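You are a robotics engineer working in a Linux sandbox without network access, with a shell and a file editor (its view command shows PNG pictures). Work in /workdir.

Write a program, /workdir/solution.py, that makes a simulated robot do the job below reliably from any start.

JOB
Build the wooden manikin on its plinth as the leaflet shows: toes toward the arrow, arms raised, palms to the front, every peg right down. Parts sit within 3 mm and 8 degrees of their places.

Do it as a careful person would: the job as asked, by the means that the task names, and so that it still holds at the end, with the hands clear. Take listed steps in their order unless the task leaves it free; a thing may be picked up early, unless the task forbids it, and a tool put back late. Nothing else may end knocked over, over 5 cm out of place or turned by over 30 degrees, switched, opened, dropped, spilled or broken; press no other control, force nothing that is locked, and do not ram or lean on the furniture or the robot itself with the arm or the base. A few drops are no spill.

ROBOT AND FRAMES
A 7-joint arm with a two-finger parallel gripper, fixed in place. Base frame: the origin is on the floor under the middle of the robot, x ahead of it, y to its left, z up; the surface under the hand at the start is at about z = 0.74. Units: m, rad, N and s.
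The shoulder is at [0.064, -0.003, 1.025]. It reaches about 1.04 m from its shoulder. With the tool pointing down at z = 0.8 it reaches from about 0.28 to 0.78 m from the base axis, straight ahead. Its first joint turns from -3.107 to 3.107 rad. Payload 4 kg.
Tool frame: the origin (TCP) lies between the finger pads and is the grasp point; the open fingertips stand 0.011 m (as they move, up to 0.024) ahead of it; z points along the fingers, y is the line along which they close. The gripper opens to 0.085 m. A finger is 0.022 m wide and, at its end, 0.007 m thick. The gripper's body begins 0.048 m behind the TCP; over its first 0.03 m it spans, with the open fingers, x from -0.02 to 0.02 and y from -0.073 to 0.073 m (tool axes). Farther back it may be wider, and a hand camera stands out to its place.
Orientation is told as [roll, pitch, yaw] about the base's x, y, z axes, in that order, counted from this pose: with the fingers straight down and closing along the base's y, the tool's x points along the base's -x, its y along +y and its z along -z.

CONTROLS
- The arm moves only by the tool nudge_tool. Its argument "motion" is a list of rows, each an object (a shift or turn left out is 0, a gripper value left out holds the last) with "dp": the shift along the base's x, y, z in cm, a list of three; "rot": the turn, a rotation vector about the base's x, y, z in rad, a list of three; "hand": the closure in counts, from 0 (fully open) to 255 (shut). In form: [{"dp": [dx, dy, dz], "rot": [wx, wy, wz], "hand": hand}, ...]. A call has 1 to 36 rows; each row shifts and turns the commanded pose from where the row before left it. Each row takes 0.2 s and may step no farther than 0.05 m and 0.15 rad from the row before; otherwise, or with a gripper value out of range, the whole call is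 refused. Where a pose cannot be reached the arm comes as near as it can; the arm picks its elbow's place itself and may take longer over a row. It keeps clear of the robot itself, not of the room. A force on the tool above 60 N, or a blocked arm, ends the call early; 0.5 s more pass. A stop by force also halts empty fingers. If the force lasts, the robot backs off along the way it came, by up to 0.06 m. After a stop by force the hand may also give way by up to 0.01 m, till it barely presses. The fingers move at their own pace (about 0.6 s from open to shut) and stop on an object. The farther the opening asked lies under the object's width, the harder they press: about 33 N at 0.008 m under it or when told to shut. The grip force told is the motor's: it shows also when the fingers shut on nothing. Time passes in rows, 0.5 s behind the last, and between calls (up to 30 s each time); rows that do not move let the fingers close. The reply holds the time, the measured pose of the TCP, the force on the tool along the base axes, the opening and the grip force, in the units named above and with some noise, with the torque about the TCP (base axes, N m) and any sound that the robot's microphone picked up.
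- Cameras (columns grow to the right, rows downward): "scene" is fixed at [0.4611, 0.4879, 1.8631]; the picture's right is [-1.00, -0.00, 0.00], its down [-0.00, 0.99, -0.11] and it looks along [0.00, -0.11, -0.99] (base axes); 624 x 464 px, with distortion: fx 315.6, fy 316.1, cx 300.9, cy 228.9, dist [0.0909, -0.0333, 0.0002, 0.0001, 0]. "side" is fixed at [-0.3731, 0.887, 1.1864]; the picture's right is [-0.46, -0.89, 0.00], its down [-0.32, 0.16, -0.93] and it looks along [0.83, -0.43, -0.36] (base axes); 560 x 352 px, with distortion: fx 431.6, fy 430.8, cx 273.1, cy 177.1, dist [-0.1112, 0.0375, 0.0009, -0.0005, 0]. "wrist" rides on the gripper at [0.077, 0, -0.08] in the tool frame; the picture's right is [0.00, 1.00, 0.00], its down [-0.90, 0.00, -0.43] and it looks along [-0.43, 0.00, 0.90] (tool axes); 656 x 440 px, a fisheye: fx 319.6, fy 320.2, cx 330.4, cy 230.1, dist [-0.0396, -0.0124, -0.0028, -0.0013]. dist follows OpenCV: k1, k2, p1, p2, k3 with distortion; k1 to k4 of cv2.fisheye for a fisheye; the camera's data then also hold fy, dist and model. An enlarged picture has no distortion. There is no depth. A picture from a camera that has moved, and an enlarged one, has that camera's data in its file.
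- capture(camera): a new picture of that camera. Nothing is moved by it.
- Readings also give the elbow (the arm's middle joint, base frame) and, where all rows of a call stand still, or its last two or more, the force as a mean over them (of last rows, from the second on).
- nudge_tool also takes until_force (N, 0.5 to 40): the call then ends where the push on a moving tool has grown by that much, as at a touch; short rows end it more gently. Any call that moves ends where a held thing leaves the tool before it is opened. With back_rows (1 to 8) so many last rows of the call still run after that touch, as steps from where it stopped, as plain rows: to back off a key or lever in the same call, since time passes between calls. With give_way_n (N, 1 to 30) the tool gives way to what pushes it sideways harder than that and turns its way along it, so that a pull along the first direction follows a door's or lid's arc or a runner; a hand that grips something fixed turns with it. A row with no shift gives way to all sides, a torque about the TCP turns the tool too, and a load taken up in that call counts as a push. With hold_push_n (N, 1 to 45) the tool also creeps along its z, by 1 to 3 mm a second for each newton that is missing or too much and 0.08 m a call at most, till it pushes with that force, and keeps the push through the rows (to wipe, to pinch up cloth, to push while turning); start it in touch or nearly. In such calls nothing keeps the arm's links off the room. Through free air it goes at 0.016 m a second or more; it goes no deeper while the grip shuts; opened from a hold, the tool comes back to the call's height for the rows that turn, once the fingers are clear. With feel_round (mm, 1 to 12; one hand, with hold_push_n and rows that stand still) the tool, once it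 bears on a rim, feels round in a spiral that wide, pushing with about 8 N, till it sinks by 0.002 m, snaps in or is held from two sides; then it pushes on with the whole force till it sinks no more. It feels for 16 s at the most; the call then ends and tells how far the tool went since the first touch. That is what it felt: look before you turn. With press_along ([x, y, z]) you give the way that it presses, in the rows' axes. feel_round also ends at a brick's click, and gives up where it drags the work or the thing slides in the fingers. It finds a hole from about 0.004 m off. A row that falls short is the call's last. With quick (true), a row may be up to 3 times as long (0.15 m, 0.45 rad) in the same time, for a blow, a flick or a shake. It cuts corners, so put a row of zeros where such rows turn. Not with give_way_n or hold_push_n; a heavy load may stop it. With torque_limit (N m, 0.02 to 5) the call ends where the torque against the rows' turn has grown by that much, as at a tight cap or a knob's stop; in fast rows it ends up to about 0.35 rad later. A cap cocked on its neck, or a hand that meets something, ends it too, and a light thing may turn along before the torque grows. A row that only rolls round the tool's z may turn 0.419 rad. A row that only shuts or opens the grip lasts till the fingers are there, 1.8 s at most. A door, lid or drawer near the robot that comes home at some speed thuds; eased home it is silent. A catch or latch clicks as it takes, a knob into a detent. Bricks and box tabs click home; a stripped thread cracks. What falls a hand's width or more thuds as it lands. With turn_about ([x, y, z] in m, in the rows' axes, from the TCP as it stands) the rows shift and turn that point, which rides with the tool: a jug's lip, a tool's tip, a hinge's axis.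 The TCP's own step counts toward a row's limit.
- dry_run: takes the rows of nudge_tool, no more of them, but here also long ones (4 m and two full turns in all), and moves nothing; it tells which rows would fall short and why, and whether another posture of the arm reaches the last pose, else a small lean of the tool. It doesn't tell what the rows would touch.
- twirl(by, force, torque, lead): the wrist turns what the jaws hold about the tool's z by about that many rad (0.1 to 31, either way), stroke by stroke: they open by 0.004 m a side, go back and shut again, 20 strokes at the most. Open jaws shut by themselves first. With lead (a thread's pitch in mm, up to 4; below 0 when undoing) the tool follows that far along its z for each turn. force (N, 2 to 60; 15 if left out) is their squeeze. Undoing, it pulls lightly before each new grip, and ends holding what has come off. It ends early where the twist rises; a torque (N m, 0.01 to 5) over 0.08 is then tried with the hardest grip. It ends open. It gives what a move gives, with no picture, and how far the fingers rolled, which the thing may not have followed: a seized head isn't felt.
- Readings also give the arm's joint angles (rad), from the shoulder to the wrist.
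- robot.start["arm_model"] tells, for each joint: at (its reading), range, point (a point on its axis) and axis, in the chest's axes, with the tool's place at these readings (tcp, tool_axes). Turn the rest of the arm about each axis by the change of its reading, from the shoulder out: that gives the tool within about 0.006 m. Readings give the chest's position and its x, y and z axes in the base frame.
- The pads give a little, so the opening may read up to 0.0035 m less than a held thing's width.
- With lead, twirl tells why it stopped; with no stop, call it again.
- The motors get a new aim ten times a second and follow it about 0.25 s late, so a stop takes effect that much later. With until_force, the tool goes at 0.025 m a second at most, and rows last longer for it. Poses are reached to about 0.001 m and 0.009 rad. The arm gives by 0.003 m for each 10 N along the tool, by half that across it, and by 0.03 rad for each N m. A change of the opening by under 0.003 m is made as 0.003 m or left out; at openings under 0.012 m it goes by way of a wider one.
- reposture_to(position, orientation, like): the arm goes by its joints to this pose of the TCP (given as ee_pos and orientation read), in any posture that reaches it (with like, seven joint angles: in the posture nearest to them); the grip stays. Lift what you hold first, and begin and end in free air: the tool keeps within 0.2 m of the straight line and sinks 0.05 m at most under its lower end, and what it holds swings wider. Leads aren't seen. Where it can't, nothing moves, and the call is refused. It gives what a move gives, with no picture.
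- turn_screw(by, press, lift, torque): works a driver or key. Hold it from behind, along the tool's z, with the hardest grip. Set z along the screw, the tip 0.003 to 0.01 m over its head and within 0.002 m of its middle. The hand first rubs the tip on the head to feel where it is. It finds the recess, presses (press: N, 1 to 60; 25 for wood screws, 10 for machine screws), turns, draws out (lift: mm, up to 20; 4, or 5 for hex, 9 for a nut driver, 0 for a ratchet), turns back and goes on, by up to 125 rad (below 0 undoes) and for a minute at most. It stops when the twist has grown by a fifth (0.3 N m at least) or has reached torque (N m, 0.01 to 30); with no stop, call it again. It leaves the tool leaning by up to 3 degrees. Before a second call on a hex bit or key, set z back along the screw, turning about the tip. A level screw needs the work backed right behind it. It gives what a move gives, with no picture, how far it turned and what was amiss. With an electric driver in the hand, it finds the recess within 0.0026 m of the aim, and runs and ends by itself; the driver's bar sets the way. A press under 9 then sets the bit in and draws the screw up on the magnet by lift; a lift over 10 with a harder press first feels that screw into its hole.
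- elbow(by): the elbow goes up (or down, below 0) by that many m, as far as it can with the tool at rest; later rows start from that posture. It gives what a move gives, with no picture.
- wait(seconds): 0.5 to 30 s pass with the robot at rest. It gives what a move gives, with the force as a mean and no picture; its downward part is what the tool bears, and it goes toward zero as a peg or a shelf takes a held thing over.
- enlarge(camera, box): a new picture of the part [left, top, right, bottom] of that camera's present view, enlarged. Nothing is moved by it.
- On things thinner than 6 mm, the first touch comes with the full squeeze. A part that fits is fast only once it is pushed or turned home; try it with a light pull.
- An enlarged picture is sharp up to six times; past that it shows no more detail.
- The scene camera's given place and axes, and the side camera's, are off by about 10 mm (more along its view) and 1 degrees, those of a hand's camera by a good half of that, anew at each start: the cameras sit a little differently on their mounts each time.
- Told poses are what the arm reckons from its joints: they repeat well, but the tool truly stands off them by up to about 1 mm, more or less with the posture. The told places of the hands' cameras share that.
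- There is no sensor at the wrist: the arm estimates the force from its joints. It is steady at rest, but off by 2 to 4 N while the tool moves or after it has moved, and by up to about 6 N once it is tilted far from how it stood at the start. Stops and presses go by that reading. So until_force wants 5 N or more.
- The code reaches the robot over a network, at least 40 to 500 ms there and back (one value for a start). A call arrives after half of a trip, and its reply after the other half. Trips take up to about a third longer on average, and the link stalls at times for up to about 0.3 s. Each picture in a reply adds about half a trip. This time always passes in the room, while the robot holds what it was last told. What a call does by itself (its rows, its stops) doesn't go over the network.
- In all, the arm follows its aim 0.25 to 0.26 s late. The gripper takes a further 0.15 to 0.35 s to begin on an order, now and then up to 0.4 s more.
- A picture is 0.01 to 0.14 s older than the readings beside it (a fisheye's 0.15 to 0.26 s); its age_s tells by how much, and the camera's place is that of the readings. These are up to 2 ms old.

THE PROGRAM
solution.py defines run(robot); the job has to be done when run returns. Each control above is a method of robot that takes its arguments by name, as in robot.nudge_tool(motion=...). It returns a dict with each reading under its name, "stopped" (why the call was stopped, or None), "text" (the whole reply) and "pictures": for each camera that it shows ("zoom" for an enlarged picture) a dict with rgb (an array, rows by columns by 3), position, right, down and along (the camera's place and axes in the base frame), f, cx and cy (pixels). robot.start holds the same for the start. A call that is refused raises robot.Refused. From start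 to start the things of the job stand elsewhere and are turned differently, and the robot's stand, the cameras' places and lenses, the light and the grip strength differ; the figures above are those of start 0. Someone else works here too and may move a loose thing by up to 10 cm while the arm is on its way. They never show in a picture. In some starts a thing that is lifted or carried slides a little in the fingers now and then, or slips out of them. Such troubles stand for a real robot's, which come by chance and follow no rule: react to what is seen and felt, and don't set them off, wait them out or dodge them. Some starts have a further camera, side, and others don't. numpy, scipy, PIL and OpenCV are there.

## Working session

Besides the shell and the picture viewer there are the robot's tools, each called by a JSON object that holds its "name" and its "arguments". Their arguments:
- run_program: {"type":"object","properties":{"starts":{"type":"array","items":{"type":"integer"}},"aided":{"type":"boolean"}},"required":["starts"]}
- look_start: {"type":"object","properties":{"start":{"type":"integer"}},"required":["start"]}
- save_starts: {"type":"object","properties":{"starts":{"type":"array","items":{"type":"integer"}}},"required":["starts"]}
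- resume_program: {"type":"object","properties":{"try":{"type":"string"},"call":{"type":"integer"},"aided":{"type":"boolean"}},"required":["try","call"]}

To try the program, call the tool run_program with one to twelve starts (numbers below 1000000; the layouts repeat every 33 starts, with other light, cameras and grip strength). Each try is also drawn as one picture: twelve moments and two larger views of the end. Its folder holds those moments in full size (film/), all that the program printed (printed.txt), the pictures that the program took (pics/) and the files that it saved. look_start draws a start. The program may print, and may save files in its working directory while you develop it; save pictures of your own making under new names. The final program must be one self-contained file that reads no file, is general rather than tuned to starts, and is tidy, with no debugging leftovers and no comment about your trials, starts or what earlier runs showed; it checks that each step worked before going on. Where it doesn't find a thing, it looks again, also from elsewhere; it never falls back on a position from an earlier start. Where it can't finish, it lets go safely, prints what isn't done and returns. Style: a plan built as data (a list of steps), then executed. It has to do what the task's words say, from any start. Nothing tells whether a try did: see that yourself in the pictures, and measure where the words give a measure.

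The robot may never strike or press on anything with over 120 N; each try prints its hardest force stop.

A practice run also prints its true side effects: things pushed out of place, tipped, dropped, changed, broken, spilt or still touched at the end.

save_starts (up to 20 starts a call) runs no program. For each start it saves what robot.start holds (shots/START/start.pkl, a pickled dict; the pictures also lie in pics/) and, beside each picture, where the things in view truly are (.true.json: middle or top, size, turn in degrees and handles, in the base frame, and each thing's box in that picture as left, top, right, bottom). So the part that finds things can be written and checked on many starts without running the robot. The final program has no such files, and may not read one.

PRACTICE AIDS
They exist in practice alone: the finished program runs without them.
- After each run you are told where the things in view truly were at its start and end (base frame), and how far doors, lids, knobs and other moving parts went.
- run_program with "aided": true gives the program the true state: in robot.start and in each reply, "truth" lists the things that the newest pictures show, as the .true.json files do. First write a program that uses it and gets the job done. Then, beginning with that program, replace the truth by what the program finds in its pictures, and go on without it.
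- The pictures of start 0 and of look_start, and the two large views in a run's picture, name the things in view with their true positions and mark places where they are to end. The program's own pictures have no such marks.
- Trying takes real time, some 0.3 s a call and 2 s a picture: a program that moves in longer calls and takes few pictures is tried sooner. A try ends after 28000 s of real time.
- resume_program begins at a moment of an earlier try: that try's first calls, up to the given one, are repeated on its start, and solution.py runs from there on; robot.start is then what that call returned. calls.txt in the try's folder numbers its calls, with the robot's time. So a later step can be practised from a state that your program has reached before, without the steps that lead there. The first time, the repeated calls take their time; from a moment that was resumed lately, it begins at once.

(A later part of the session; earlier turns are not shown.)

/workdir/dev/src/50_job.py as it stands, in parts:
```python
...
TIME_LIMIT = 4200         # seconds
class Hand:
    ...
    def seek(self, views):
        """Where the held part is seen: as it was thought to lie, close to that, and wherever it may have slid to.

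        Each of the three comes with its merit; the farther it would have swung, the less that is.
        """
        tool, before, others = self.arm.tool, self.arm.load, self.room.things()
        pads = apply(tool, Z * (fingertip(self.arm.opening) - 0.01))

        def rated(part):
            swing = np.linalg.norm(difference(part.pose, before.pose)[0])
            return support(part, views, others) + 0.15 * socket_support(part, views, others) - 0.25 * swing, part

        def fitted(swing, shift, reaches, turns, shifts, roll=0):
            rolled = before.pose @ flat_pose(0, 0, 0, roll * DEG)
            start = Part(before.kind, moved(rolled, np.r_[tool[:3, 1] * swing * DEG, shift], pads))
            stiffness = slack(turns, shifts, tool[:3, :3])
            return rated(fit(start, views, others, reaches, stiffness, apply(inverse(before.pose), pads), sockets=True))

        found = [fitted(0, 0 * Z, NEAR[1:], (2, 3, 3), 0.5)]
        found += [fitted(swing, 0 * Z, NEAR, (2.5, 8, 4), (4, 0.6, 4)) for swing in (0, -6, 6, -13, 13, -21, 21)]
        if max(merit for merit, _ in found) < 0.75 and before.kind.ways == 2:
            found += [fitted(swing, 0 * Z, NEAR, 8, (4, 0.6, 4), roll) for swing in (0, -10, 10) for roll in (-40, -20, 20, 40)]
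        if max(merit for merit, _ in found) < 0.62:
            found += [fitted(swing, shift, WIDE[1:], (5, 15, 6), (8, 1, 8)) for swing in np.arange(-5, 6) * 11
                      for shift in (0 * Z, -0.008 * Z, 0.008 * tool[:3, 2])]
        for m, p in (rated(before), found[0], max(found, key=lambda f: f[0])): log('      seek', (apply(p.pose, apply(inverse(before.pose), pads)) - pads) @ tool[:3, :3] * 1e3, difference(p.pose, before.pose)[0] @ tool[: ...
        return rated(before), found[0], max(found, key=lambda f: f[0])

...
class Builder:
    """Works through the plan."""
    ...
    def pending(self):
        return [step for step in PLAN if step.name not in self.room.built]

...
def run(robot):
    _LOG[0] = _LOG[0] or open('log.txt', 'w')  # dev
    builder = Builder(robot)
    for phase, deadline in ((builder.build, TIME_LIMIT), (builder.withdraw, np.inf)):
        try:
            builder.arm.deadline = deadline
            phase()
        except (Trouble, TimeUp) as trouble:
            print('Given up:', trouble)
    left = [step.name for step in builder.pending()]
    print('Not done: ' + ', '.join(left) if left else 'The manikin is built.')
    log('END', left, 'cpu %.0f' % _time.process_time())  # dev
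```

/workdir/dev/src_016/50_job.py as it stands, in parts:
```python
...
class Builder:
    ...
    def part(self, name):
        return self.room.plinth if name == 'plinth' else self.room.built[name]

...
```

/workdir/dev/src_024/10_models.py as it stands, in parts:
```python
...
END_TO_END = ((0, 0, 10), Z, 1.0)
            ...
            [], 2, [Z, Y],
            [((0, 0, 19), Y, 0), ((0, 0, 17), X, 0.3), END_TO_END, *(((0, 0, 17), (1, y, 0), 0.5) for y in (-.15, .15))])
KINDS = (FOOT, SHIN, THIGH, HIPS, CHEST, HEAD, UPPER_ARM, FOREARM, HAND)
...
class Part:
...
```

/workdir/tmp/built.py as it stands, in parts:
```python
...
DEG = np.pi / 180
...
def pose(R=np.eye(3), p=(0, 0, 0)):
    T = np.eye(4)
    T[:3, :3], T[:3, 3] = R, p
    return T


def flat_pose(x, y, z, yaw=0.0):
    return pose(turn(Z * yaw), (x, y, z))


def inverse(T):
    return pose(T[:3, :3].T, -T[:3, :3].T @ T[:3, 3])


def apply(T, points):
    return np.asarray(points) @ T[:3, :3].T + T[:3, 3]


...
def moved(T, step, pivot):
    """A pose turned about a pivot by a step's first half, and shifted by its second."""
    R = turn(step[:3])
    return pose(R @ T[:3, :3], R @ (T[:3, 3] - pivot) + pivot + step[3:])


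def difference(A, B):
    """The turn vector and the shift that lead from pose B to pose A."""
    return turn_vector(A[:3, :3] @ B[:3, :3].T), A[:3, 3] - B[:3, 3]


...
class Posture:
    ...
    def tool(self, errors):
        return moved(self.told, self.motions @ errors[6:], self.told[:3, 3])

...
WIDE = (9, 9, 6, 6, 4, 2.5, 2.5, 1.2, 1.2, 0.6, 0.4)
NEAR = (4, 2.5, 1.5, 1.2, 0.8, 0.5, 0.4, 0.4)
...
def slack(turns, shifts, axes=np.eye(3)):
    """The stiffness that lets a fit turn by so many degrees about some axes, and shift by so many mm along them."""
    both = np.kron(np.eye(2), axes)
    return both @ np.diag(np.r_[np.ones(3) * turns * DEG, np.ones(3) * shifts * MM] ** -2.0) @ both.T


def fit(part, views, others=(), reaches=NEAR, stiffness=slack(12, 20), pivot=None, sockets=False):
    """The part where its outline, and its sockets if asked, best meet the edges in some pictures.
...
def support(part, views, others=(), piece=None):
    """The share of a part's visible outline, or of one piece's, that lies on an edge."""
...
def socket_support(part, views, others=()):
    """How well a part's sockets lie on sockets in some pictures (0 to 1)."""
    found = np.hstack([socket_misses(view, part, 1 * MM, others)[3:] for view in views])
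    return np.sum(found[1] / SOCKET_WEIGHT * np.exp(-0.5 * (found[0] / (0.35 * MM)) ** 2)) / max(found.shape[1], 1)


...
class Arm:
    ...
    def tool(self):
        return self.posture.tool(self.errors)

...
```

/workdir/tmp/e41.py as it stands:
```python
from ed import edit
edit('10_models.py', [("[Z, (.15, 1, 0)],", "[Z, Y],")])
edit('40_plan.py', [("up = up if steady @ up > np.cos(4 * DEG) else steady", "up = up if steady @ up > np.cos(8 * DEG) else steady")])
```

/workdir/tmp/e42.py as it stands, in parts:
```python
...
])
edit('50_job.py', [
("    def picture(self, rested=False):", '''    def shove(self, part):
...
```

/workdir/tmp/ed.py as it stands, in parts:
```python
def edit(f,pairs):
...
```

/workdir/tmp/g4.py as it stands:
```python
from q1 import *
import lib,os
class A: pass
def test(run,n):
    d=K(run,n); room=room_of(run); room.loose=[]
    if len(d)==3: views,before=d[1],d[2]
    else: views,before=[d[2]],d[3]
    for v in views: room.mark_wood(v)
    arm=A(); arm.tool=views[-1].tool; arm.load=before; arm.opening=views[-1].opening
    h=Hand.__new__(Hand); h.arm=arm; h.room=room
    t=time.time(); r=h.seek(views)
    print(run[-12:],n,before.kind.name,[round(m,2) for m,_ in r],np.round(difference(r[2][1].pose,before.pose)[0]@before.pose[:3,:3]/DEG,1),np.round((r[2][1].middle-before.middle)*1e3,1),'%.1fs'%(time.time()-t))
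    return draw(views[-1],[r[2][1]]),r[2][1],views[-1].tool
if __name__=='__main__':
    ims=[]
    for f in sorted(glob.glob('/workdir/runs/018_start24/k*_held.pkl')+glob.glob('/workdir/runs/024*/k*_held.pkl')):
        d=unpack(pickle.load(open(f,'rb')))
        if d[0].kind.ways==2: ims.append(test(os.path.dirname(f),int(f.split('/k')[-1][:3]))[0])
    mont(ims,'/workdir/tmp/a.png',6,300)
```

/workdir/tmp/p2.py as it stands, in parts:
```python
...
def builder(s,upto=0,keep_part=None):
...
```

View /workdir/tmp/a.png

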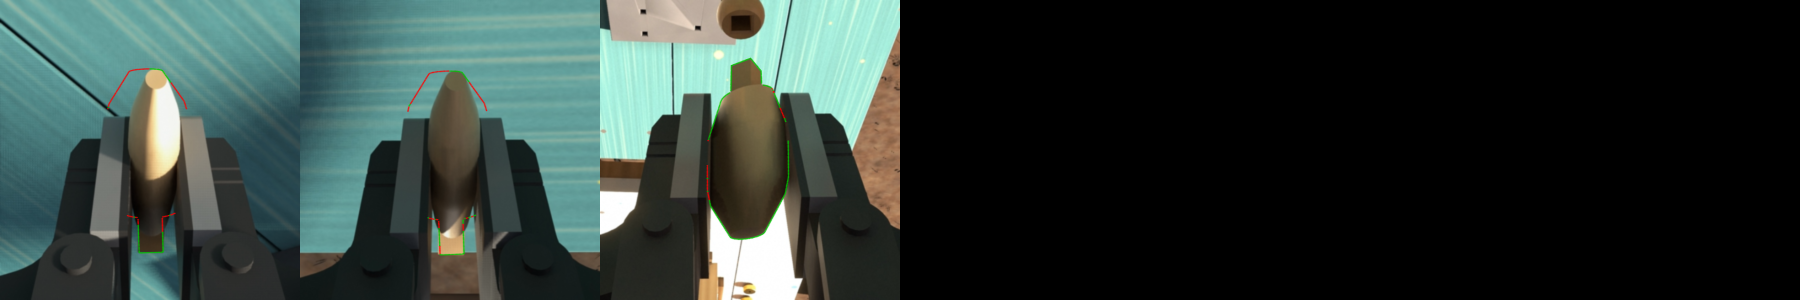

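```bash
cd /workdir/tmp && python3 - <<'E'
from ed import edit
edit('50_job.py',[
(("        def rated(part):","        if max(merit for merit, _ in found) < 0.62:"),
'''        def rated(part, usual):
            swing = np.linalg.norm(difference(part.pose, usual)[0])
            return support(part, views, others) + 0.15 * socket_support(part, views, others) - 0.25 * swing, part

        def fitted(swing, shift, reaches, turns, shifts, roll=0):
            rolled = before.pose @ flat_pose(0, 0, 0, roll * DEG)
            start = Part(before.kind, moved(rolled, np.r_[tool[:3, 1] * swing * DEG, shift], pads))
            stiffness = slack(turns, shifts, tool[:3, :3])
            return rated(fit(start, views, others, reaches, stiffness, apply(inverse(before.pose), pads), sockets=True), rolled)

        found = [fitted(0, 0 * Z, NEAR[1:], (2, 3, 3), 0.5)]
        found += [fitted(swing, 0 * Z, NEAR, (2.5, 8, 4), (4, 0.6, 4)) for swing in (0, -6, 6, -13, 13, -21, 21)]
        edgewise = before.kind.ways == 2 and abs(before.pose[:3, 0] @ tool[:3, 1]) > 0.7
        if edgewise and max(merit for merit, _ in found) < 0.7:
            found += [fitted(swing, 0 * Z, NEAR, 8, (4, 0.6, 4), roll) for swing in (0, -10, 10) for roll in (-35, -20, 20, 35, 90)]
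'''),
("for m, p in (rated(before), found[0]","for m, p in (rated(before, before.pose), found[0]"),
("        return rated(before), found[0]","        return rated(before, before.pose), found[0]"),
("Each of the three comes with its merit; the farther it would have swung, the less that is.","Each of the three comes with its merit; the farther it would have swung, the less that is.\n        An oval part that is held by its edges may also have rolled."),
])
edit('10_models.py',[("((0, 0, 17), X, 0.3), END_TO_END, *(((0, 0, 17), (1, y, 0), 0.5) for y in (-.15, .15))","((0, 0, 17), X, 1.2), END_TO_END, *(((0, 0, 17), (1, y, 0), 1.4) for y in (-.15, .15))")])
E
python3 g4.py 2>&1 | tail; cat q8.py
```

```text
/018_start24 96 hand [np.float64(0.23), np.float64(0.23), np.float64(0.34)] [-1.4  0.8 91.4] [-0.3  1.6  0.7] 1.0s
/018_start24 97 hand [np.float64(0.08), np.float64(0.08), np.float64(0.38)] [-8.1 11.2 92.3] [ 0.1 -0.4  1.4] 1.0s
024_start118 76 hand [np.float64(0.2), np.float64(0.37), np.float64(0.71)] [-2.1  2.5 31.6] [-0.  -0.1  0.8] 0.9s
from p4 import *
for s in map(int,sys.argv[1:]):
    B=builder(s,0); room=B.room; out=[]; t=time.time()
    for n in range(40):
        if not B.pending(): break
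        steps=[st for st in B.pending() if st.kind is B.pending()[0].kind]; parts=[p for p in room.loose if p.kind is steps[0].kind]
        if not parts: out.append('missing '+steps[0].name); room.built[steps[0].name]=Part(steps[0].kind,B.goal(steps[0])); continue
        step,part,m=B.choose(steps,parts)
        if not m:
            try: a,b,sh=Planner(room).stroke(part); part.pose=shifted(part.pose,sh); out.append('SHOVE %s r%.2f'%(step.name,np.hypot(*part.middle[:2])))
            except Trouble: out.append('NONE %s r%.2f'%(step.name,np.hypot(*part.middle[:2]))); room.loose.remove(part); room.built[step.name]=Part(step.kind,B.goal(step))
        elif m.target.final:
            room.loose.remove(part); room.built[step.name]=Part(step.kind,B.goal(step))
            if m.cost>2.5: out.append('%s %.1f'%(step.kind.name,m.cost))
        else: part.pose=m.target.pose; out.append('%s>%.0f'%(step.kind.name,np.arccos(m.target.pose[2,2])/DEG))
    print(s,'%.0fs'%(time.time()-t),', '.join(out),flush=True)
```

View /workdir/tmp/a.png

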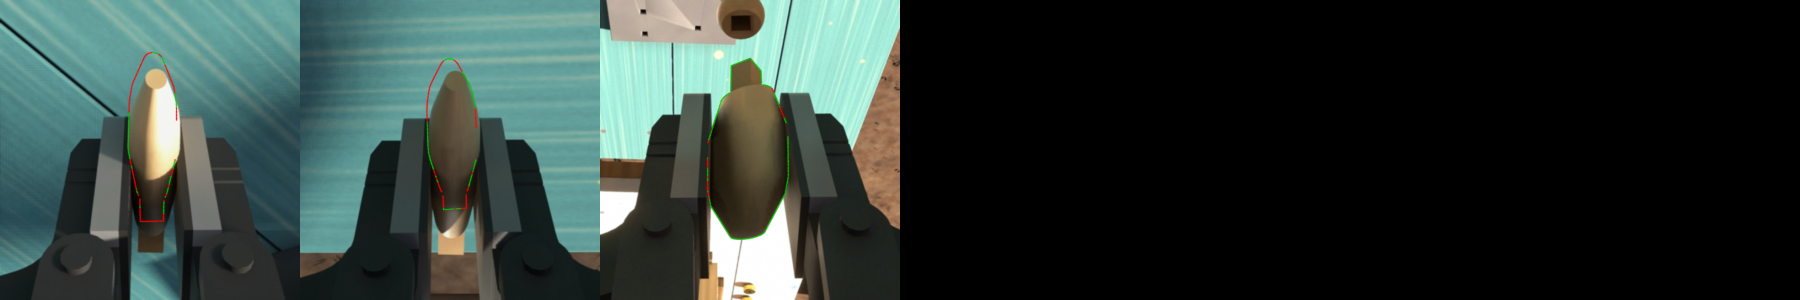

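```bash
cd /workdir && for r in runs/024_*; do s=${r##*start}; l=$((s%33)); cp $r/k*_room.pkl rooms/$l.pkl; done; ls rooms | tr '\n' ' '; grep -h -A12 "TROUBLE" runs/024_start109/log.txt | grep -v "seek\|tray" | cut -c1-150 | head -50
```

```text
0.pkl 1.pkl 10.pkl 11.pkl 12.pkl 13.pkl 14.pkl 15.pkl 16.pkl 17.pkl 18.pkl 19.pkl 2.pkl 20.pkl 21.pkl 22.pkl 24.pkl 3.pkl 30.pkl 31.pkl 32.pkl 4.pkl 5.pkl 6.pkl 7.pkl 8.pkl 9.pkl  990 TROUBLE the hips is not where it was
1004    plinth [-0.66 -0.16 -0.09] 0.80
1016    socket shin [0.57 0.32 0.08] [-0.1  -0.07 -0.25] 0.70
1016    SITS left thigh [ 0.05 -0.13  0.41] [-0.31 -0.29  0.38] 0.79
1026    socket shin [ 0.35 -0.05  0.03] [-0.16  0.07  0.09] 0.85
1026    SITS right thigh [ 0.08 -0.04  0.26] [-0.29  0.18 -0.23] 0.79
1048    spot [101.2  599.68] hips [ 83.9  557.8  756.71] 0.89
1074    spot [ 83.9 557.8] hips [ 83.89 557.82 756.67] 0.82
1074         lead inf tilt 95
1074 == hips cost 7.91 rest 96 w 58.2 tilts 13 10 tcp [ 0.   12.01  4.78]
1093    at pick [-0.17  0.17  0.29] [ 0.15 -0.55 -0.11] 0.93
1098    open 6.9 [ 0.2  -0.37 -0.67]
1100    closed 58.8 for 58.2 [-0.1 -3.1 -0.5] 35.7
--
1222 TROUBLE the hips is not where it was
1234    plinth [ 0.29 -0.14  0.07] 0.81
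1248    socket shin [ 0.1   0.09 -0.  ] [-0.15  0.11 -0.18] 0.71
1248    SITS left thigh [ 0.09 -0.09  0.26] [-0.26 -0.53  0.15] 0.74
1260    socket shin [-0.18  0.24  0.07] [-0.14  0.08 -0.  ] 0.84
1260    SITS right thigh [-0.01 -0.03  0.45] [-0.28  0.23 -0.72] 0.78
1281    spot [163.9  436.33] hips [203.84 461.6  756.58] 0.86
1297    spot [203.84 461.6 ] hips [203.88 461.53 756.74] 0.83
1297         lead inf tilt 95
1297 == hips cost 6.54 rest 0 w 58.2 tilts 51 45 tcp [ 0.   17.28 13.96]
1309    at pick [ 0.05 -0.07 -0.12] [-0.7  -0.16  0.09] 0.92
1315    open 6.9 [ 0.36 -0.57 -0.46]
1316    closed 58.4 for 58.2 [-1.6 -1.   1.2] 35.9
--
1472 TROUBLE the chest slipped out of the fingers
1486    plinth [ 0.2  -0.02 -0.26] 0.77
1500    socket hips [ 0.19  0.14 -0.33] [-0.06 -0.39 -0.55] 0.68
1500    SITS chest [-0.34 -0.25  0.03] [-0.42  0.2  -1.07] 0.75
1500 == head cost 0.71 final w 33.0 tilts 15 15 tcp [-2.86  0.77 43.55]
1509    at pick [-0.35  0.18  0.28] [ 0.23  0.12 -0.06] 0.95
1512    open 6.9 [0.02 0.38 0.13]
1514    closed 32.9 for 33.0 [ 0.2 -1.7  0.6] 35.8
1533    socket chest [ 0.18 -0.13  0.47] [ 0.32 -0.15  0.17] 0.77
1546    lined up 3 [-0.26  0.05 -0.64] [-0.17  0.25 -0.24]
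```

```bash
cd /workdir/tmp && python3 - <<'E'
from ed import edit
edit('50_job.py',[
("for roll in (-35, -20, 20, 35, 90)]","for roll in (-35, -20, 20, 35)]"),
('''            found += [fitted(swing, shift, WIDE[1:], (5, 15, 6), (8, 1, 8)) for swing in np.arange(-5, 6) * 11
                      for shift in (0 * Z, -0.008 * Z, 0.008 * tool[:3, 2])]''',
'''            found += [fitted(swing, shift, WIDE[1:], (5, 15, 6), (8, 1, 8), roll) for swing in np.arange(-5, 6) * 11
                      for shift in (0 * Z, -0.008 * Z, 0.008 * tool[:3, 2]) for roll in (0, 90)[:1 + edgewise]]'''),
("        edgewise = before.kind.ways == 2 and abs(before.pose[:3, 0] @ tool[:3, 1]) > 0.7\n","        edgewise = before.kind.ways == 2 and bool(abs(before.pose[:3, 0] @ tool[:3, 1]) > 0.7)\n"),
# honest end message
('''    builder = Builder(robot)
    for phase, deadline in ((builder.build, TIME_LIMIT), (builder.withdraw, np.inf)):
        try:
            builder.arm.deadline = deadline
            phase()
        except (Trouble, TimeUp) as trouble:
            print('Given up:', trouble)
    left = [step.name for step in builder.pending()]
    print('Not done: ' + ', '.join(left) if left else 'The manikin is built.')
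''','''    builder, left = Builder(robot), []
    for phase, deadline, name in ((builder.build, TIME_LIMIT, 'the last check'), (builder.withdraw, np.inf, 'drawing back')):
        try:
            builder.arm.deadline = deadline
            phase()
        except (Trouble, TimeUp) as trouble:
            print('Given up:', trouble)
            left.append(name)
    left = [step.name for step in builder.pending()] + left
    print('Not done: ' + ', '.join(left) if left else 'The manikin is built.')
'''),
])
E
python3 g4.py 2>&1 | tail; (python3 q8.py 0 1 2 3 4 5 6 7 8 9 10 11 12 13 > q8a.txt 2>&1 &) ; python3 q8.py 14 15 16 17 18 19 20 21 22 24 30 31 32 2>&1 | cut -c1-220; sleep 20; cut -c1-220 q8a.txt
```

```text
/018_start24 96 hand [np.float64(0.23), np.float64(0.23), np.float64(0.65)] [ 4.6 -8.2 93.7] [-1.   5.   4.5] 2.7s
/018_start24 97 hand [np.float64(0.08), np.float64(0.08), np.float64(0.67)] [ 4.7 -7.7 94.5] [-3.1 -3.7  4.8] 2.5s
024_start118 76 hand [np.float64(0.2), np.float64(0.37), np.float64(0.71)] [-2.1  2.5 31.6] [-0.  -0.1  0.8] 0.7s
14 68s chest>0, upper arm>143, upper arm>92, upper arm>70, upper arm 2.5
15 34s thigh>87, thigh>87, chest 2.6, missing right hand
16 7s 
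17 13s hips>96, hips>0
18 10s 
19 51s foot>16, thigh>87, hand 2.6
20 7s 
21 23s foot>90, foot 3.6
22 11s forearm>91
24 9s hand>0
30 43s foot>90, foot 3.3, thigh 2.7, forearm>90, SHOVE left hand r0.89, hand>92, hand>0, hand 3.0
31 31s foot>17, foot>90, foot 3.6, chest 2.5, hand 2.9, hand 2.8
32 14s thigh>87, hips>95, hips>0
0 14s 
1 8s 
2 10s 
3 35s thigh 2.9
4 23s 
5 8s 
6 15s foot>56
7 28s 
8 31s 
9 16s thigh>87
10 11s hand 2.6
11 9s 
12 39s foot>91, foot 4.1, thigh 2.8
13 23s thigh>87
```

```bash
cd /workdir && grep -B14 -A14 "TROUBLE the right foot" runs/024_start118/log.txt | cut -c1-150; for r in runs/024_*; do echo $r $(grep -c "down to" $r/log.txt) $(grep -c pressed $r/log.txt) $(grep -c "== " $r/log.txt) $(grep explored $r/log.txt | cut -c1-50) $(grep SITS $r/log.txt | awk '{print $NF}' | sort -n | head -2); done
```

```text
 568    slid? 1.4 mm, 0.58 -> 0.83
 568    miss [-0.36  0.21 10.13]
 573    down to 2.5 [-0.7 -1.9  8.7]
 574       seek [-0.  0. -0.] [0. 0. 0.] 0.85
 574       seek [ 0.03 -0.01 -0.08] [-0.5   0.3  -0.55] 0.88
 574       seek [ 0.03 -0.01 -0.08] [-0.5   0.3  -0.55] 0.88
 574    slid? 0.4 mm, 0.85 -> 0.88
 574    miss [0.01 0.36 1.9 ]
 595    socket plinth [-0.2   0.44  0.23] [ 0.03 -0.1   0.05] 0.80
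 595    SITS left foot [0.08 0.04 0.01] [ 0.04 -0.28  1.08] 0.81
 595 == right foot cost 1.92 final w 15.8 tilts 29 45 tcp [-0.   12.34 33.54]
 606    at pick [ 0.01  0.02 -0.04] [-0.14 -0.07 -0.16] 0.81
 610    open 6.9 [-0.16 -0.33  0.58]
 611    closed 15.1 for 15.8 [ 0.3 -0.5  0.6] 21.0
 614 TROUBLE the right foot cannot be set in as it lies in the fingers
 616       seek [-0.  0. -0.] [0. 0. 0.] 0.58
 616       seek [ 0.14  0.03 -0.35] [ 0.5  -3.3  -0.18] 0.95
 616       seek [ 0.31  0.01 -0.53] [ 0.53 -3.37  0.12] 0.96
 625       seek [ 0. -0. -0.] [0. 0. 0.] 0.85
 625       seek [-0.04 -0.07  0.06] [ 0.1  -0.09  0.65] 0.86
 625       seek [-1.92 -0.04  2.61] [0.3  1.03 0.65] 0.90
 632       stopped: touch [ 0.6 -1.8  0.5]
 651    spot [164.89 479.82] foot [165.04 480.3  754.87] 0.86
 651         lead inf tilt 17
 662    plinth [-0.06  0.39 -0.11] 0.81
 677    socket plinth [-0.01 -0.52  0.14] [ 0.1   0.22 -0.02] 0.78
 677    SITS left foot [-0.19  0.01  0.11] [-0.25 -0.05  1.36] 0.81
 677 == right foot cost 0.83 final w 15.8 tilts 2 15 tcp [-0.    4.52 38.06]
 684    at pick [-0.19  0.05  0.22] [-0.08  0.28  0.12] 0.94
runs/024_start101 16 0 16 488 explored; missing [] surveys 1 [-0.52 6.06 0.76 0.78
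runs/024_start104 18 0 17 470 explored; missing [] surveys 1 [-1.71 -9.01 0.75 0.76
runs/024_start106 16 0 15 422 explored; missing [] surveys 1 [-3.86 -2.21 - 0.74 0.74
runs/024_start107 21 0 15 456 explored; missing [] surveys 1 [ -2.49 0.06 0.71 0.76
runs/024_start109 17 0 20 507 explored; missing [] surveys 1 [ -4.02 4.65 0.65 0.67
runs/024_start110 18 0 16 474 explored; missing [] surveys 1 [ -2.23 -10.87 0.62 0.64
runs/024_start112 17 0 16 438 explored; missing [] surveys 1 [-4.24 -6.89 - 0.72 0.78
runs/024_start115 15 0 15 480 explored; missing [] surveys 1 [12.63 -2.26 - 0.66 0.78
runs/024_start118 18 0 18 420 explored; missing [] surveys 1 [ -0.14 -18.31 0.16 0.18
runs/024_start119 17 0 18 439 explored; missing [] surveys 1 [ 8.62 -8.18 - 0.79 0.80
```

```bash
cd /workdir && cp -r dev/src dev/src_025; cat dev/src/*.py dev/devhead.py > solution.py; python3 -m pyflakes solution.py 2>&1 | head
```

```text
python3.13: No module named pyflakes
```

{"name": "run_program", "arguments": {"starts": [153,154,155,157,158,159,160,161,162,163]}}

```text
start 153: the program ran to its end; ended at 2321 s after 1455 calls; force stops 0; side effects: none; picture: runs/025_start153/film.png
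truly, at the start (base frame, m): weighted plinth middle [0.523, 0.38, 0.75], turned -64.0 degrees; manikin hips middle [0.239, 0.374, 0.77], turned 133.0 degrees; manikin chest middle [0.693, -0.018, 0.775], turned 33.0 degrees; manikin head middle [0.877, 0.223, 0.771], turned 13.0 degrees; manikin foot middle [0.478, 0.559, 0.749], turned -61.0 degrees; manikin shin middle [0.278, 0.585, 0.784], turned -30.0 degrees; manikin thigh middle [0.232, 0.736, 0.756], turned -110.0 degrees; manikin upper arm middle [0.644, 0.272, 0.766], turned 136.0 degrees; manikin forearm middle [0.451, 0.195, 0.769], turned 102.0 degrees; manikin hand middle [0.355, 0.192, 0.764], turned 156.0 degrees; manikin foot middle [0.291, 0.283, 0.754], turned -98.0 degrees; manikin shin middle [0.33, 0.555, 0.784], turned -30.0 degrees; manikin thigh middle [0.476, 0.227, 0.752], turned 112.0 degrees; manikin upper arm middle [0.746, 0.174, 0.766], turned -44.0 degrees; manikin forearm middle [0.685, 0.078, 0.769], turned 99.0 degrees; manikin hand middle [0.606, 0.016, 0.764], turned -155.0 degrees
truly, at the end (base frame, m): weighted plinth middle [0.523, 0.38, 0.75], turned -64.0 degrees; manikin hips middle [0.53, 0.383, 0.934], turned -65.0 degrees; manikin chest middle [0.53, 0.383, 0.987], turned 115.0 degrees; manikin head middle [0.53, 0.383, 1.041], turned 25.0 degrees; manikin foot middle [0.524, 0.362, 0.767], turned -64.0 degrees; manikin shin middle [0.537, 0.368, 0.812], turned -64.0 degrees; manikin thigh middle [0.537, 0.368, 0.877], turned -154.0 degrees; manikin upper arm middle [0.556, 0.328, 1.02], turned -65.0 degrees; manikin forearm middle [0.492, 0.463, 1.057], turned -155.0 degrees; manikin hand middle [0.491, 0.464, 1.098], turned 115.0 degrees; manikin foot middle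 [0.509, 0.392, 0.767], turned -64.0 degrees; manikin shin middle [0.522, 0.399, 0.812], turned -64.0 degrees; manikin thigh middle [0.522, 0.399, 0.877], turned -155.0 degrees; manikin upper arm middle [0.504, 0.438, 1.02], turned 115.0 degrees; manikin forearm middle [0.568, 0.303, 1.057], turned 25.0 degrees; manikin hand middle [0.568, 0.302, 1.098], turned -65.0 degrees
Trouble: the right foot does not find its socket
Trouble: the hips is not where it was
Trouble: the hips is not where it was
Trouble: the hips is not where it was
Trouble: the left upper arm cannot be set in as it lies in the fingers
The manikin is built.

start 154: the program ran to its end; ended at 1626 s after 1024 calls; force stops 0; side effects: none; picture: runs/025_start154/film.png
truly, at the start (base frame, m): weighted plinth middle [0.431, 0.39, 0.75], turned -35.0 degrees; manikin hips middle [0.37, 0.514, 0.77], turned -146.0 degrees; manikin chest middle [0.392, 0.087, 0.775], turned -60.0 degrees; manikin head middle [0.474, 0.028, 0.771], turned -40.0 degrees; manikin foot middle [0.224, 0.737, 0.754], turned -13.0 degrees; manikin shin middle [0.162, 0.573, 0.784], turned -45.0 degrees; manikin thigh middle [0.1, 0.716, 0.752], turned 5.0 degrees; manikin upper arm middle [0.541, 0.238, 0.766], turned 131.0 degrees; manikin forearm middle [0.685, 0.3, 0.748], turned 41.0 degrees; manikin hand middle [0.229, 0.279, 0.764], turned -1.0 degrees; manikin foot middle [0.137, 0.493, 0.754], turned 103.0 degrees; manikin shin middle [0.205, 0.53, 0.784], turned -45.0 degrees; manikin thigh middle [0.27, 0.402, 0.752], turned 42.0 degrees; manikin upper arm middle [0.633, 0.131, 0.766], turned -49.0 degrees; manikin forearm middle [0.426, 0.54, 0.769], turned -169.0 degrees; manikin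 hand middle [0.339, 0.34, 0.764], turned 71.0 degrees
truly, at the end (base frame, m): weighted plinth middle [0.431, 0.39, 0.75], turned -35.0 degrees; manikin hips middle [0.435, 0.396, 0.934], turned -36.0 degrees; manikin chest middle [0.435, 0.396, 0.987], turned 144.0 degrees; manikin head middle [0.435, 0.396, 1.041], turned 144.0 degrees; manikin foot middle [0.413, 0.394, 0.767], turned -35.0 degrees; manikin shin middle [0.449, 0.387, 0.812], turned -125.0 degrees; manikin thigh middle [0.449, 0.387, 0.877], turned 54.0 degrees; manikin upper arm middle [0.386, 0.432, 1.02], turned 144.0 degrees; manikin forearm middle [0.507, 0.345, 1.057], turned 144.0 degrees; manikin hand middle [0.508, 0.344, 1.098], turned 144.0 degrees; manikin foot middle [0.44, 0.375, 0.767], turned -35.0 degrees; manikin shin middle [0.421, 0.406, 0.812], turned -35.0 degrees; manikin thigh middle [0.421, 0.406, 0.877], turned 54.0 degrees; manikin upper arm middle [0.484, 0.361, 1.02], turned -36.0 degrees; manikin forearm middle [0.363, 0.448, 1.057], turned -36.0 degrees; manikin hand middle [0.362, 0.448, 1.098], turned 144.0 degrees
The manikin is built.

start 155: the program ran to its end; ended at 2055 s after 1127 calls; force stops 0; side effects: none; picture: runs/025_start155/film.png
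truly, at the start (base frame, m): weighted plinth middle [0.505, 0.341, 0.75], turned -41.0 degrees; manikin hips middle [0.473, 0.519, 0.77], turned 105.0 degrees; manikin chest middle [0.714, 0.409, 0.775], turned -143.0 degrees; manikin head middle [0.574, 0.461, 0.771], turned -115.0 degrees; manikin foot middle [0.401, 0.407, 0.754], turned -5.0 degrees; manikin shin middle [0.211, 0.495, 0.784], turned -35.0 degrees; manikin thigh middle [0.238, 0.392, 0.755], turned -34.0 degrees; manikin upper arm middle [0.67, 0.228, 0.766], turned 122.0 degrees; manikin forearm middle [0.419, 0.29, 0.769], turned 29.0 degrees; manikin hand middle [0.499, 0.051, 0.764], turned -69.0 degrees; manikin foot middle [0.354, 0.595, 0.754], turned -113.0 degrees; manikin shin middle [0.26, 0.461, 0.784], turned -35.0 degrees; manikin thigh middle [0.367, 0.191, 0.752], turned 156.0 degrees; manikin upper arm middle [0.744, 0.108, 0.766], turned -58.0 degrees; manikin forearm middle [0.706, 0.005, 0.769], turned -71.0 degrees; manikin hand middle [0.336, 0.301, 0.764], turned 25.0 degrees
truly, at the end (base frame, m): weighted plinth middle [0.505, 0.341, 0.75], turned -41.0 degrees; manikin hips middle [0.51, 0.347, 0.934], turned 138.0 degrees; manikin chest middle [0.51, 0.347, 0.987], turned 138.0 degrees; manikin head middle [0.51, 0.347, 1.041], turned -132.0 degrees; manikin foot middle [0.488, 0.347, 0.767], turned -42.0 degrees; manikin shin middle [0.523, 0.335, 0.812], turned -42.0 degrees; manikin thigh middle [0.497, 0.358, 0.877], turned 48.0 degrees; manikin upper arm middle [0.555, 0.306, 1.02], turned -42.0 degrees; manikin forearm middle [0.576, 0.288, 1.057], turned -42.0 degrees; manikin hand middle [0.577, 0.287, 1.098], turned 138.0 degrees; manikin foot middle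 [0.513, 0.325, 0.767], turned -42.0 degrees; manikin shin middle [0.497, 0.358, 0.812], turned 49.0 degrees; manikin thigh middle [0.523, 0.335, 0.877], turned 49.0 degrees; manikin upper arm middle [0.465, 0.387, 1.02], turned 138.0 degrees; manikin forearm middle [0.444, 0.406, 1.057], turned -42.0 degrees; manikin hand middle [0.444, 0.407, 1.098], turned 138.0 degrees
Trouble: the foot slipped out of the fingers
Trouble: the hips is not where it was
The manikin is built.

start 157: the program ran to its end; ended at 1475 s after 922 calls; force stops 0; side effects: none; picture: runs/025_start157/film.png
truly, at the start (base frame, m): weighted plinth middle [0.352, 0.391, 0.75], turned 149.0 degrees; manikin hips middle [0.125, 0.792, 0.77], turned 64.0 degrees; manikin chest middle [0.663, 0.289, 0.775], turned -144.0 degrees; manikin head middle [0.322, 0.175, 0.771], turned 29.0 degrees; manikin foot middle [0.065, 0.469, 0.754], turned 112.0 degrees; manikin shin middle [0.127, 0.608, 0.784], turned -45.0 degrees; manikin thigh middle [0.083, 0.554, 0.752], turned 52.0 degrees; manikin upper arm middle [0.466, 0.269, 0.766], turned 135.0 degrees; manikin forearm middle [0.633, 0.383, 0.769], turned 68.0 degrees; manikin hand middle [0.265, 0.327, 0.764], turned 122.0 degrees; manikin foot middle [0.238, 0.289, 0.754], turned 82.0 degrees; manikin shin middle [0.17, 0.566, 0.784], turned -45.0 degrees; manikin thigh middle [0.258, 0.707, 0.752], turned -69.0 degrees; manikin upper arm middle [0.566, 0.169, 0.766], turned -45.0 degrees; manikin forearm middle [0.473, 0.115, 0.769], turned 34.0 degrees; manikin hand middle [0.512, 0.476, 0.764], turned -77.0 degrees
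truly, at the end (base frame, m): weighted plinth middle [0.352, 0.391, 0.75], turned 149.0 degrees; manikin hips middle [0.348, 0.385, 0.934], turned 148.0 degrees; manikin chest middle [0.348, 0.385, 0.987], turned -32.0 degrees; manikin head middle [0.349, 0.385, 1.041], turned -32.0 degrees; manikin foot middle [0.37, 0.389, 0.767], turned 149.0 degrees; manikin shin middle [0.334, 0.394, 0.812], turned 149.0 degrees; manikin thigh middle [0.334, 0.394, 0.877], turned -122.0 degrees; manikin upper arm middle [0.4, 0.353, 1.02], turned -32.0 degrees; manikin forearm middle [0.424, 0.338, 1.057], turned 148.0 degrees; manikin hand middle [0.272, 0.432, 1.098], turned 148.0 degrees; manikin foot middle [0.341, 0.406, 0.767], turned 149.0 degrees; manikin shin middle [0.363, 0.376, 0.812], turned 59.0 degrees; manikin thigh middle [0.363, 0.376, 0.877], turned -121.0 degrees; manikin upper arm middle [0.297, 0.417, 1.02], turned 148.0 degrees; manikin forearm middle [0.273, 0.431, 1.057], turned -32.0 degrees; manikin hand middle [0.424, 0.338, 1.098], turned -32.0 degrees
The manikin is built.

start 158: the program ran to its end; ended at 2062 s after 1167 calls; force stops 0; side effects: none; picture: runs/025_start158/film.png
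truly, at the start (base frame, m): weighted plinth middle [0.349, 0.3, 0.75], turned -36.0 degrees; manikin hips middle [0.279, 0.425, 0.77], turned 148.0 degrees; manikin chest middle [0.456, 0.344, 0.756], turned -123.0 degrees; manikin head middle [0.475, 0.453, 0.771], turned -130.0 degrees; manikin foot middle [0.26, 0.742, 0.754], turned -167.0 degrees; manikin shin middle [0.131, 0.572, 0.784], turned -36.0 degrees; manikin thigh middle [0.406, 0.539, 0.752], turned -64.0 degrees; manikin upper arm middle [0.492, 0.221, 0.766], turned 136.0 degrees; manikin forearm middle [0.293, 0.208, 0.769], turned -164.0 degrees; manikin hand middle [0.641, 0.495, 0.764], turned -27.0 degrees; manikin foot middle [0.102, 0.377, 0.754], turned -91.0 degrees; manikin shin middle [0.18, 0.537, 0.784], turned -36.0 degrees; manikin thigh middle [0.395, 0.392, 0.752], turned 160.0 degrees; manikin upper arm middle [0.592, 0.122, 0.766], turned -44.0 degrees; manikin forearm middle [0.413, 0.089, 0.769], turned 168.0 degrees; manikin hand middle [0.563, 0.037, 0.764], turned 176.0 degrees
truly, at the end (base frame, m): weighted plinth middle [0.349, 0.3, 0.75], turned -36.0 degrees; manikin hips middle [0.353, 0.306, 0.934], turned -36.0 degrees; manikin chest middle [0.353, 0.306, 0.987], turned 144.0 degrees; manikin head middle [0.353, 0.306, 1.041], turned -36.0 degrees; manikin foot middle [0.331, 0.304, 0.767], turned -36.0 degrees; manikin shin middle [0.367, 0.296, 0.812], turned -36.0 degrees; manikin thigh middle [0.339, 0.316, 0.877], turned -126.0 degrees; manikin upper arm middle [0.304, 0.342, 1.02], turned 144.0 degrees; manikin forearm middle [0.425, 0.254, 1.057], turned 144.0 degrees; manikin hand middle [0.425, 0.253, 1.098], turned -36.0 degrees; manikin foot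 middle [0.358, 0.284, 0.767], turned -36.0 degrees; manikin shin middle [0.339, 0.316, 0.812], turned 144.0 degrees; manikin thigh middle [0.367, 0.296, 0.877], turned -126.0 degrees; manikin upper arm middle [0.402, 0.271, 1.02], turned -36.0 degrees; manikin forearm middle [0.281, 0.358, 1.057], turned -126.0 degrees; manikin hand middle [0.28, 0.359, 1.098], turned 144.0 degrees
Trouble: the hips is not where it was
Trouble: the forearm slipped out of the fingers
Trouble: the forearm slipped out of the fingers
The manikin is built.

start 159: the program ran to its end; ended at 1730 s after 976 calls; force stops 0; side effects: none; picture: runs/025_start159/film.png
truly, at the start (base frame, m): weighted plinth middle [0.406, 0.06, 0.75], turned -2.0 degrees; manikin hips middle [0.362, 0.257, 0.77], turned -27.0 degrees; manikin chest middle [0.335, -0.321, 0.775], turned 23.0 degrees; manikin head middle [0.448, -0.153, 0.771], turned -95.0 degrees; manikin foot middle [0.476, 0.449, 0.754], turned 49.0 degrees; manikin shin middle [0.483, 0.314, 0.784], turned -95.0 degrees; manikin thigh middle [0.646, 0.077, 0.752], turned -53.0 degrees; manikin upper arm middle [0.472, -0.091, 0.758], turned -116.0 degrees; manikin forearm middle [0.71, 0.046, 0.769], turned -146.0 degrees; manikin hand middle [0.602, -0.062, 0.764], turned 85.0 degrees; manikin foot middle [0.338, 0.175, 0.754], turned -122.0 degrees; manikin shin middle [0.477, 0.255, 0.784], turned -95.0 degrees; manikin thigh middle [0.554, 0.069, 0.752], turned -148.0 degrees; manikin upper arm middle [0.491, -0.292, 0.766], turned -90.0 degrees; manikin forearm middle [0.311, -0.193, 0.769], turned 8.0 degrees; manikin hand middle [0.689, -0.003, 0.764], turned 99.0 degrees
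truly, at the end (base frame, m): weighted plinth middle [0.406, 0.06, 0.75], turned -2.0 degrees; manikin hips middle [0.406, 0.067, 0.934], turned -2.0 degrees; manikin chest middle [0.406, 0.067, 0.987], turned -2.0 degrees; manikin head middle [0.406, 0.067, 1.041], turned 88.0 degrees; manikin foot middle [0.389, 0.053, 0.767], turned -2.0 degrees; manikin shin middle [0.423, 0.066, 0.812], turned 177.0 degrees; manikin thigh middle [0.423, 0.066, 0.877], turned -2.0 degrees; manikin upper arm middle [0.467, 0.065, 1.02], turned -2.0 degrees; manikin forearm middle [0.495, 0.064, 1.057], turned -2.0 degrees; manikin hand middle [0.496, 0.065, 1.098], turned 178.0 degrees; manikin foot middle [0.423, 0.052, 0.767], turned -2.0 degrees; manikin shin middle [0.389, 0.068, 0.812], turned 88.0 degrees; manikin thigh middle [0.389, 0.068, 0.877], turned -92.0 degrees; manikin upper arm middle [0.346, 0.069, 1.02], turned 178.0 degrees; manikin forearm middle [0.318, 0.07, 1.057], turned 178.0 degrees; manikin hand middle [0.317, 0.07, 1.098], turned -2.0 degrees
Trouble: the hips is not where it was
The manikin is built.

start 160: the program ran to its end; ended at 1635 s after 950 calls; force stops 0; side effects: none; picture: runs/025_start160/film.png
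truly, at the start (base frame, m): weighted plinth middle [0.404, 0.393, 0.75], turned -158.0 degrees; manikin hips middle [0.483, 0.493, 0.77], turned -60.0 degrees; manikin chest middle [0.58, 0.438, 0.775], turned 150.0 degrees; manikin head middle [0.41, 0.232, 0.771], turned -58.0 degrees; manikin foot middle [0.332, 0.699, 0.754], turned 82.0 degrees; manikin shin middle [0.233, 0.573, 0.784], turned -45.0 degrees; manikin thigh middle [0.14, 0.562, 0.752], turned -94.0 degrees; manikin upper arm middle [0.562, 0.22, 0.766], turned 132.0 degrees; manikin forearm middle [0.462, 0.268, 0.769], turned -108.0 degrees; manikin hand middle [0.602, 0.06, 0.764], turned 121.0 degrees; manikin foot middle [0.279, 0.425, 0.754], turned 89.0 degrees; manikin shin middle [0.276, 0.53, 0.784], turned -45.0 degrees; manikin thigh middle [0.372, 0.656, 0.751], turned 21.0 degrees; manikin upper arm middle [0.702, 0.091, 0.76], turned 156.0 degrees; manikin forearm middle [0.759, 0.379, 0.769], turned -16.0 degrees; manikin hand middle [0.382, 0.193, 0.764], turned 44.0 degrees
truly, at the end (base frame, m): weighted plinth middle [0.404, 0.393, 0.75], turned -158.0 degrees; manikin hips middle [0.407, 0.386, 0.934], turned -158.0 degrees; manikin chest middle [0.407, 0.386, 0.987], turned 22.0 degrees; manikin head middle [0.407, 0.386, 1.041], turned 22.0 degrees; manikin foot middle [0.386, 0.393, 0.767], turned -158.0 degrees; manikin shin middle [0.423, 0.392, 0.812], turned 112.0 degrees; manikin thigh middle [0.423, 0.392, 0.877], turned -158.0 degrees; manikin upper arm middle [0.351, 0.363, 1.02], turned -158.0 degrees; manikin forearm middle [0.326, 0.353, 1.057], turned 112.0 degrees; manikin hand middle [0.325, 0.352, 1.098], turned -158.0 degrees; manikin foot middle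 [0.418, 0.406, 0.767], turned -158.0 degrees; manikin shin middle [0.392, 0.379, 0.812], turned -158.0 degrees; manikin thigh middle [0.392, 0.379, 0.877], turned 22.0 degrees; manikin upper arm middle [0.464, 0.408, 1.02], turned 22.0 degrees; manikin forearm middle [0.489, 0.419, 1.057], turned 22.0 degrees; manikin hand middle [0.49, 0.419, 1.098], turned -158.0 degrees
Trouble: the chest slipped out of the fingers
The manikin is built.

start 161: the program ran to its end; ended at 1658 s after 995 calls; force stops 0; side effects: none; picture: runs/025_start161/film.png
truly, at the start (base frame, m): weighted plinth middle [0.355, 0.269, 0.75], turned 66.0 degrees; manikin hips middle [0.098, 0.484, 0.77], turned -72.0 degrees; manikin chest middle [0.49, 0.347, 0.775], turned -141.0 degrees; manikin head middle [0.831, 0.201, 0.771], turned -21.0 degrees; manikin foot middle [0.446, 0.397, 0.754], turned 158.0 degrees; manikin shin middle [0.272, 0.536, 0.784], turned -39.0 degrees; manikin thigh middle [0.493, 0.503, 0.751], turned -141.0 degrees; manikin upper arm middle [0.573, 0.166, 0.766], turned 136.0 degrees; manikin forearm middle [0.813, 0.305, 0.769], turned -63.0 degrees; manikin hand middle [0.513, 0.127, 0.764], turned -76.0 degrees; manikin foot middle [0.431, 0.184, 0.754], turned -143.0 degrees; manikin shin middle [0.318, 0.498, 0.784], turned -39.0 degrees; manikin thigh middle [0.257, 0.695, 0.752], turned 175.0 degrees; manikin upper arm middle [0.674, 0.068, 0.766], turned -44.0 degrees; manikin forearm middle [0.393, 0.12, 0.769], turned 3.0 degrees; manikin hand middle [0.563, 0.288, 0.764], turned -82.0 degrees
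truly, at the end (base frame, m): weighted plinth middle [0.355, 0.269, 0.75], turned 66.0 degrees; manikin hips middle [0.349, 0.272, 0.934], turned -114.0 degrees; manikin chest middle [0.349, 0.272, 0.987], turned -114.0 degrees; manikin head middle [0.349, 0.272, 1.041], turned -24.0 degrees; manikin foot middle [0.369, 0.282, 0.767], turned 66.0 degrees; manikin shin middle [0.356, 0.288, 0.812], turned 66.0 degrees; manikin thigh middle [0.356, 0.288, 0.877], turned 156.0 degrees; manikin upper arm middle [0.324, 0.217, 1.02], turned -114.0 degrees; manikin forearm middle [0.313, 0.191, 1.057], turned -114.0 degrees; manikin hand middle [0.313, 0.19, 1.098], turned 66.0 degrees; manikin foot middle [0.355, 0.251, 0.767], turned 66.0 degrees; manikin shin middle [0.342, 0.257, 0.812], turned 67.0 degrees; manikin thigh middle [0.342, 0.257, 0.877], turned -114.0 degrees; manikin upper arm middle [0.373, 0.328, 1.02], turned 66.0 degrees; manikin forearm middle [0.385, 0.353, 1.057], turned 66.0 degrees; manikin hand middle [0.386, 0.354, 1.098], turned -114.0 degrees
Trouble: the chest is not where it was
The manikin is built.

start 162: the program ran to its end; ended at 4213 s after 2004 calls; force stops 0; side effects: none; picture: runs/025_start162/film.png
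truly, at the start (base frame, m): weighted plinth middle [0.725, -0.016, 0.75], turned 4.0 degrees; manikin hips middle [0.715, -0.412, 0.77], turned 158.0 degrees; manikin chest middle [0.605, 0.195, 0.781], turned 90.0 degrees; manikin head middle [0.489, 0.421, 0.771], turned 99.0 degrees; manikin foot middle [0.702, -0.1, 0.749], turned -44.0 degrees; manikin shin middle [0.68, -0.29, 0.784], turned 90.0 degrees; manikin thigh middle [0.502, -0.069, 0.752], turned 80.0 degrees; manikin upper arm middle [0.68, 0.19, 0.766], turned -90.0 degrees; manikin forearm middle [0.48, 0.197, 0.769], turned 29.0 degrees; manikin hand middle [0.53, 0.097, 0.764], turned -50.0 degrees; manikin foot middle [0.58, -0.071, 0.754], turned -135.0 degrees; manikin shin middle [0.68, -0.23, 0.784], turned 90.0 degrees; manikin thigh middle [0.528, -0.366, 0.752], turned 155.0 degrees; manikin upper arm middle [0.68, 0.331, 0.766], turned 90.0 degrees; manikin forearm middle [0.752, 0.233, 0.748], turned 93.0 degrees; manikin hand middle [0.858, 0.175, 0.746], turned 156.0 degrees
truly, at the end (base frame, m): weighted plinth middle [0.725, -0.016, 0.75], turned 4.0 degrees; manikin hips middle [0.725, -0.008, 0.934], turned -175.0 degrees; manikin chest middle [0.724, -0.008, 0.987], turned 5.0 degrees; manikin head middle [0.724, -0.008, 1.041], turned -85.0 degrees; manikin foot middle [0.709, -0.024, 0.767], turned 5.0 degrees; manikin shin middle [0.741, -0.007, 0.812], turned 94.0 degrees; manikin thigh middle [0.708, -0.01, 0.877], turned -175.0 degrees; manikin upper arm middle [0.664, -0.014, 1.02], turned -175.0 degrees; manikin forearm middle [0.636, -0.016, 1.057], turned 95.0 degrees; manikin hand middle [0.635, -0.016, 1.098], turned 5.0 degrees; manikin foot middle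 [0.743, -0.021, 0.767], turned 4.0 degrees; manikin shin middle [0.708, -0.009, 0.812], turned -85.0 degrees; manikin thigh middle [0.741, -0.007, 0.877], turned 5.0 degrees; manikin upper arm middle [0.785, -0.003, 1.021], turned 5.0 degrees; manikin forearm middle [0.812, -0.001, 1.057], turned -175.0 degrees; manikin hand middle [0.514, 0.34, 0.746], turned 27.0 degrees
Trouble: the hand is not where it was
Trouble: the left forearm is not in its place
Trouble: the left forearm is not to be found
Trouble: the left forearm is not to be found
Trouble: the left forearm is not to be found
Trouble: the left forearm is not to be found
Given up: the time is up
Not done: left forearm, left hand, the last check

start 163: the program ran to its end; ended at 1809 s after 999 calls; force stops 0; side effects: none; picture: runs/025_start163/film.png
truly, at the start (base frame, m): weighted plinth middle [0.532, 0.462, 0.75], turned -45.0 degrees; manikin hips middle [0.152, 0.625, 0.77], turned -160.0 degrees; manikin chest middle [0.9, 0.225, 0.775], turned -50.0 degrees; manikin head middle [0.643, 0.243, 0.771], turned -38.0 degrees; manikin foot middle [0.217, 0.603, 0.749], turned 89.0 degrees; manikin shin middle [0.303, 0.62, 0.784], turned -44.0 degrees; manikin thigh middle [0.441, 0.443, 0.752], turned -135.0 degrees; manikin upper arm middle [0.628, 0.32, 0.766], turned 135.0 degrees; manikin forearm middle [0.718, 0.119, 0.769], turned -141.0 degrees; manikin hand middle [0.526, 0.164, 0.764], turned 123.0 degrees; manikin foot middle [0.637, 0.545, 0.754], turned 139.0 degrees; manikin shin middle [0.346, 0.578, 0.784], turned -44.0 degrees; manikin thigh middle [0.53, 0.639, 0.752], turned -94.0 degrees; manikin upper arm middle [0.727, 0.219, 0.766], turned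 -45.0 degrees; manikin forearm middle [0.515, 0.338, 0.769], turned 71.0 degrees; manikin hand middle [0.413, 0.354, 0.764], turned -132.0 degrees
truly, at the end (base frame, m): weighted plinth middle [0.532, 0.462, 0.75], turned -45.0 degrees; manikin hips middle [0.537, 0.467, 0.934], turned -45.0 degrees; manikin chest middle [0.537, 0.467, 0.987], turned -45.0 degrees; manikin head middle [0.537, 0.467, 1.041], turned -135.0 degrees; manikin foot middle [0.539, 0.445, 0.767], turned -45.0 degrees; manikin shin middle [0.549, 0.455, 0.812], turned -45.0 degrees; manikin thigh middle [0.549, 0.455, 0.877], turned -135.0 degrees; manikin upper arm middle [0.495, 0.51, 1.02], turned 135.0 degrees; manikin forearm middle [0.475, 0.53, 1.057], turned -135.0 degrees; manikin hand middle [0.6, 0.402, 1.098], turned -45.0 degrees; manikin foot middle [0.515, 0.469, 0.767], turned -45.0 degrees; manikin shin middle [0.525, 0.479, 0.812], turned 45.0 degrees; manikin thigh middle [0.525, 0.479, 0.877], turned -135.0 degrees; manikin upper arm middle [0.58, 0.424, 1.02], turned -45.0 degrees; manikin forearm middle [0.599, 0.404, 1.057], turned 135.0 degrees; manikin hand middle [0.474, 0.531, 1.098], turned 135.0 degrees
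The manikin is built.
```

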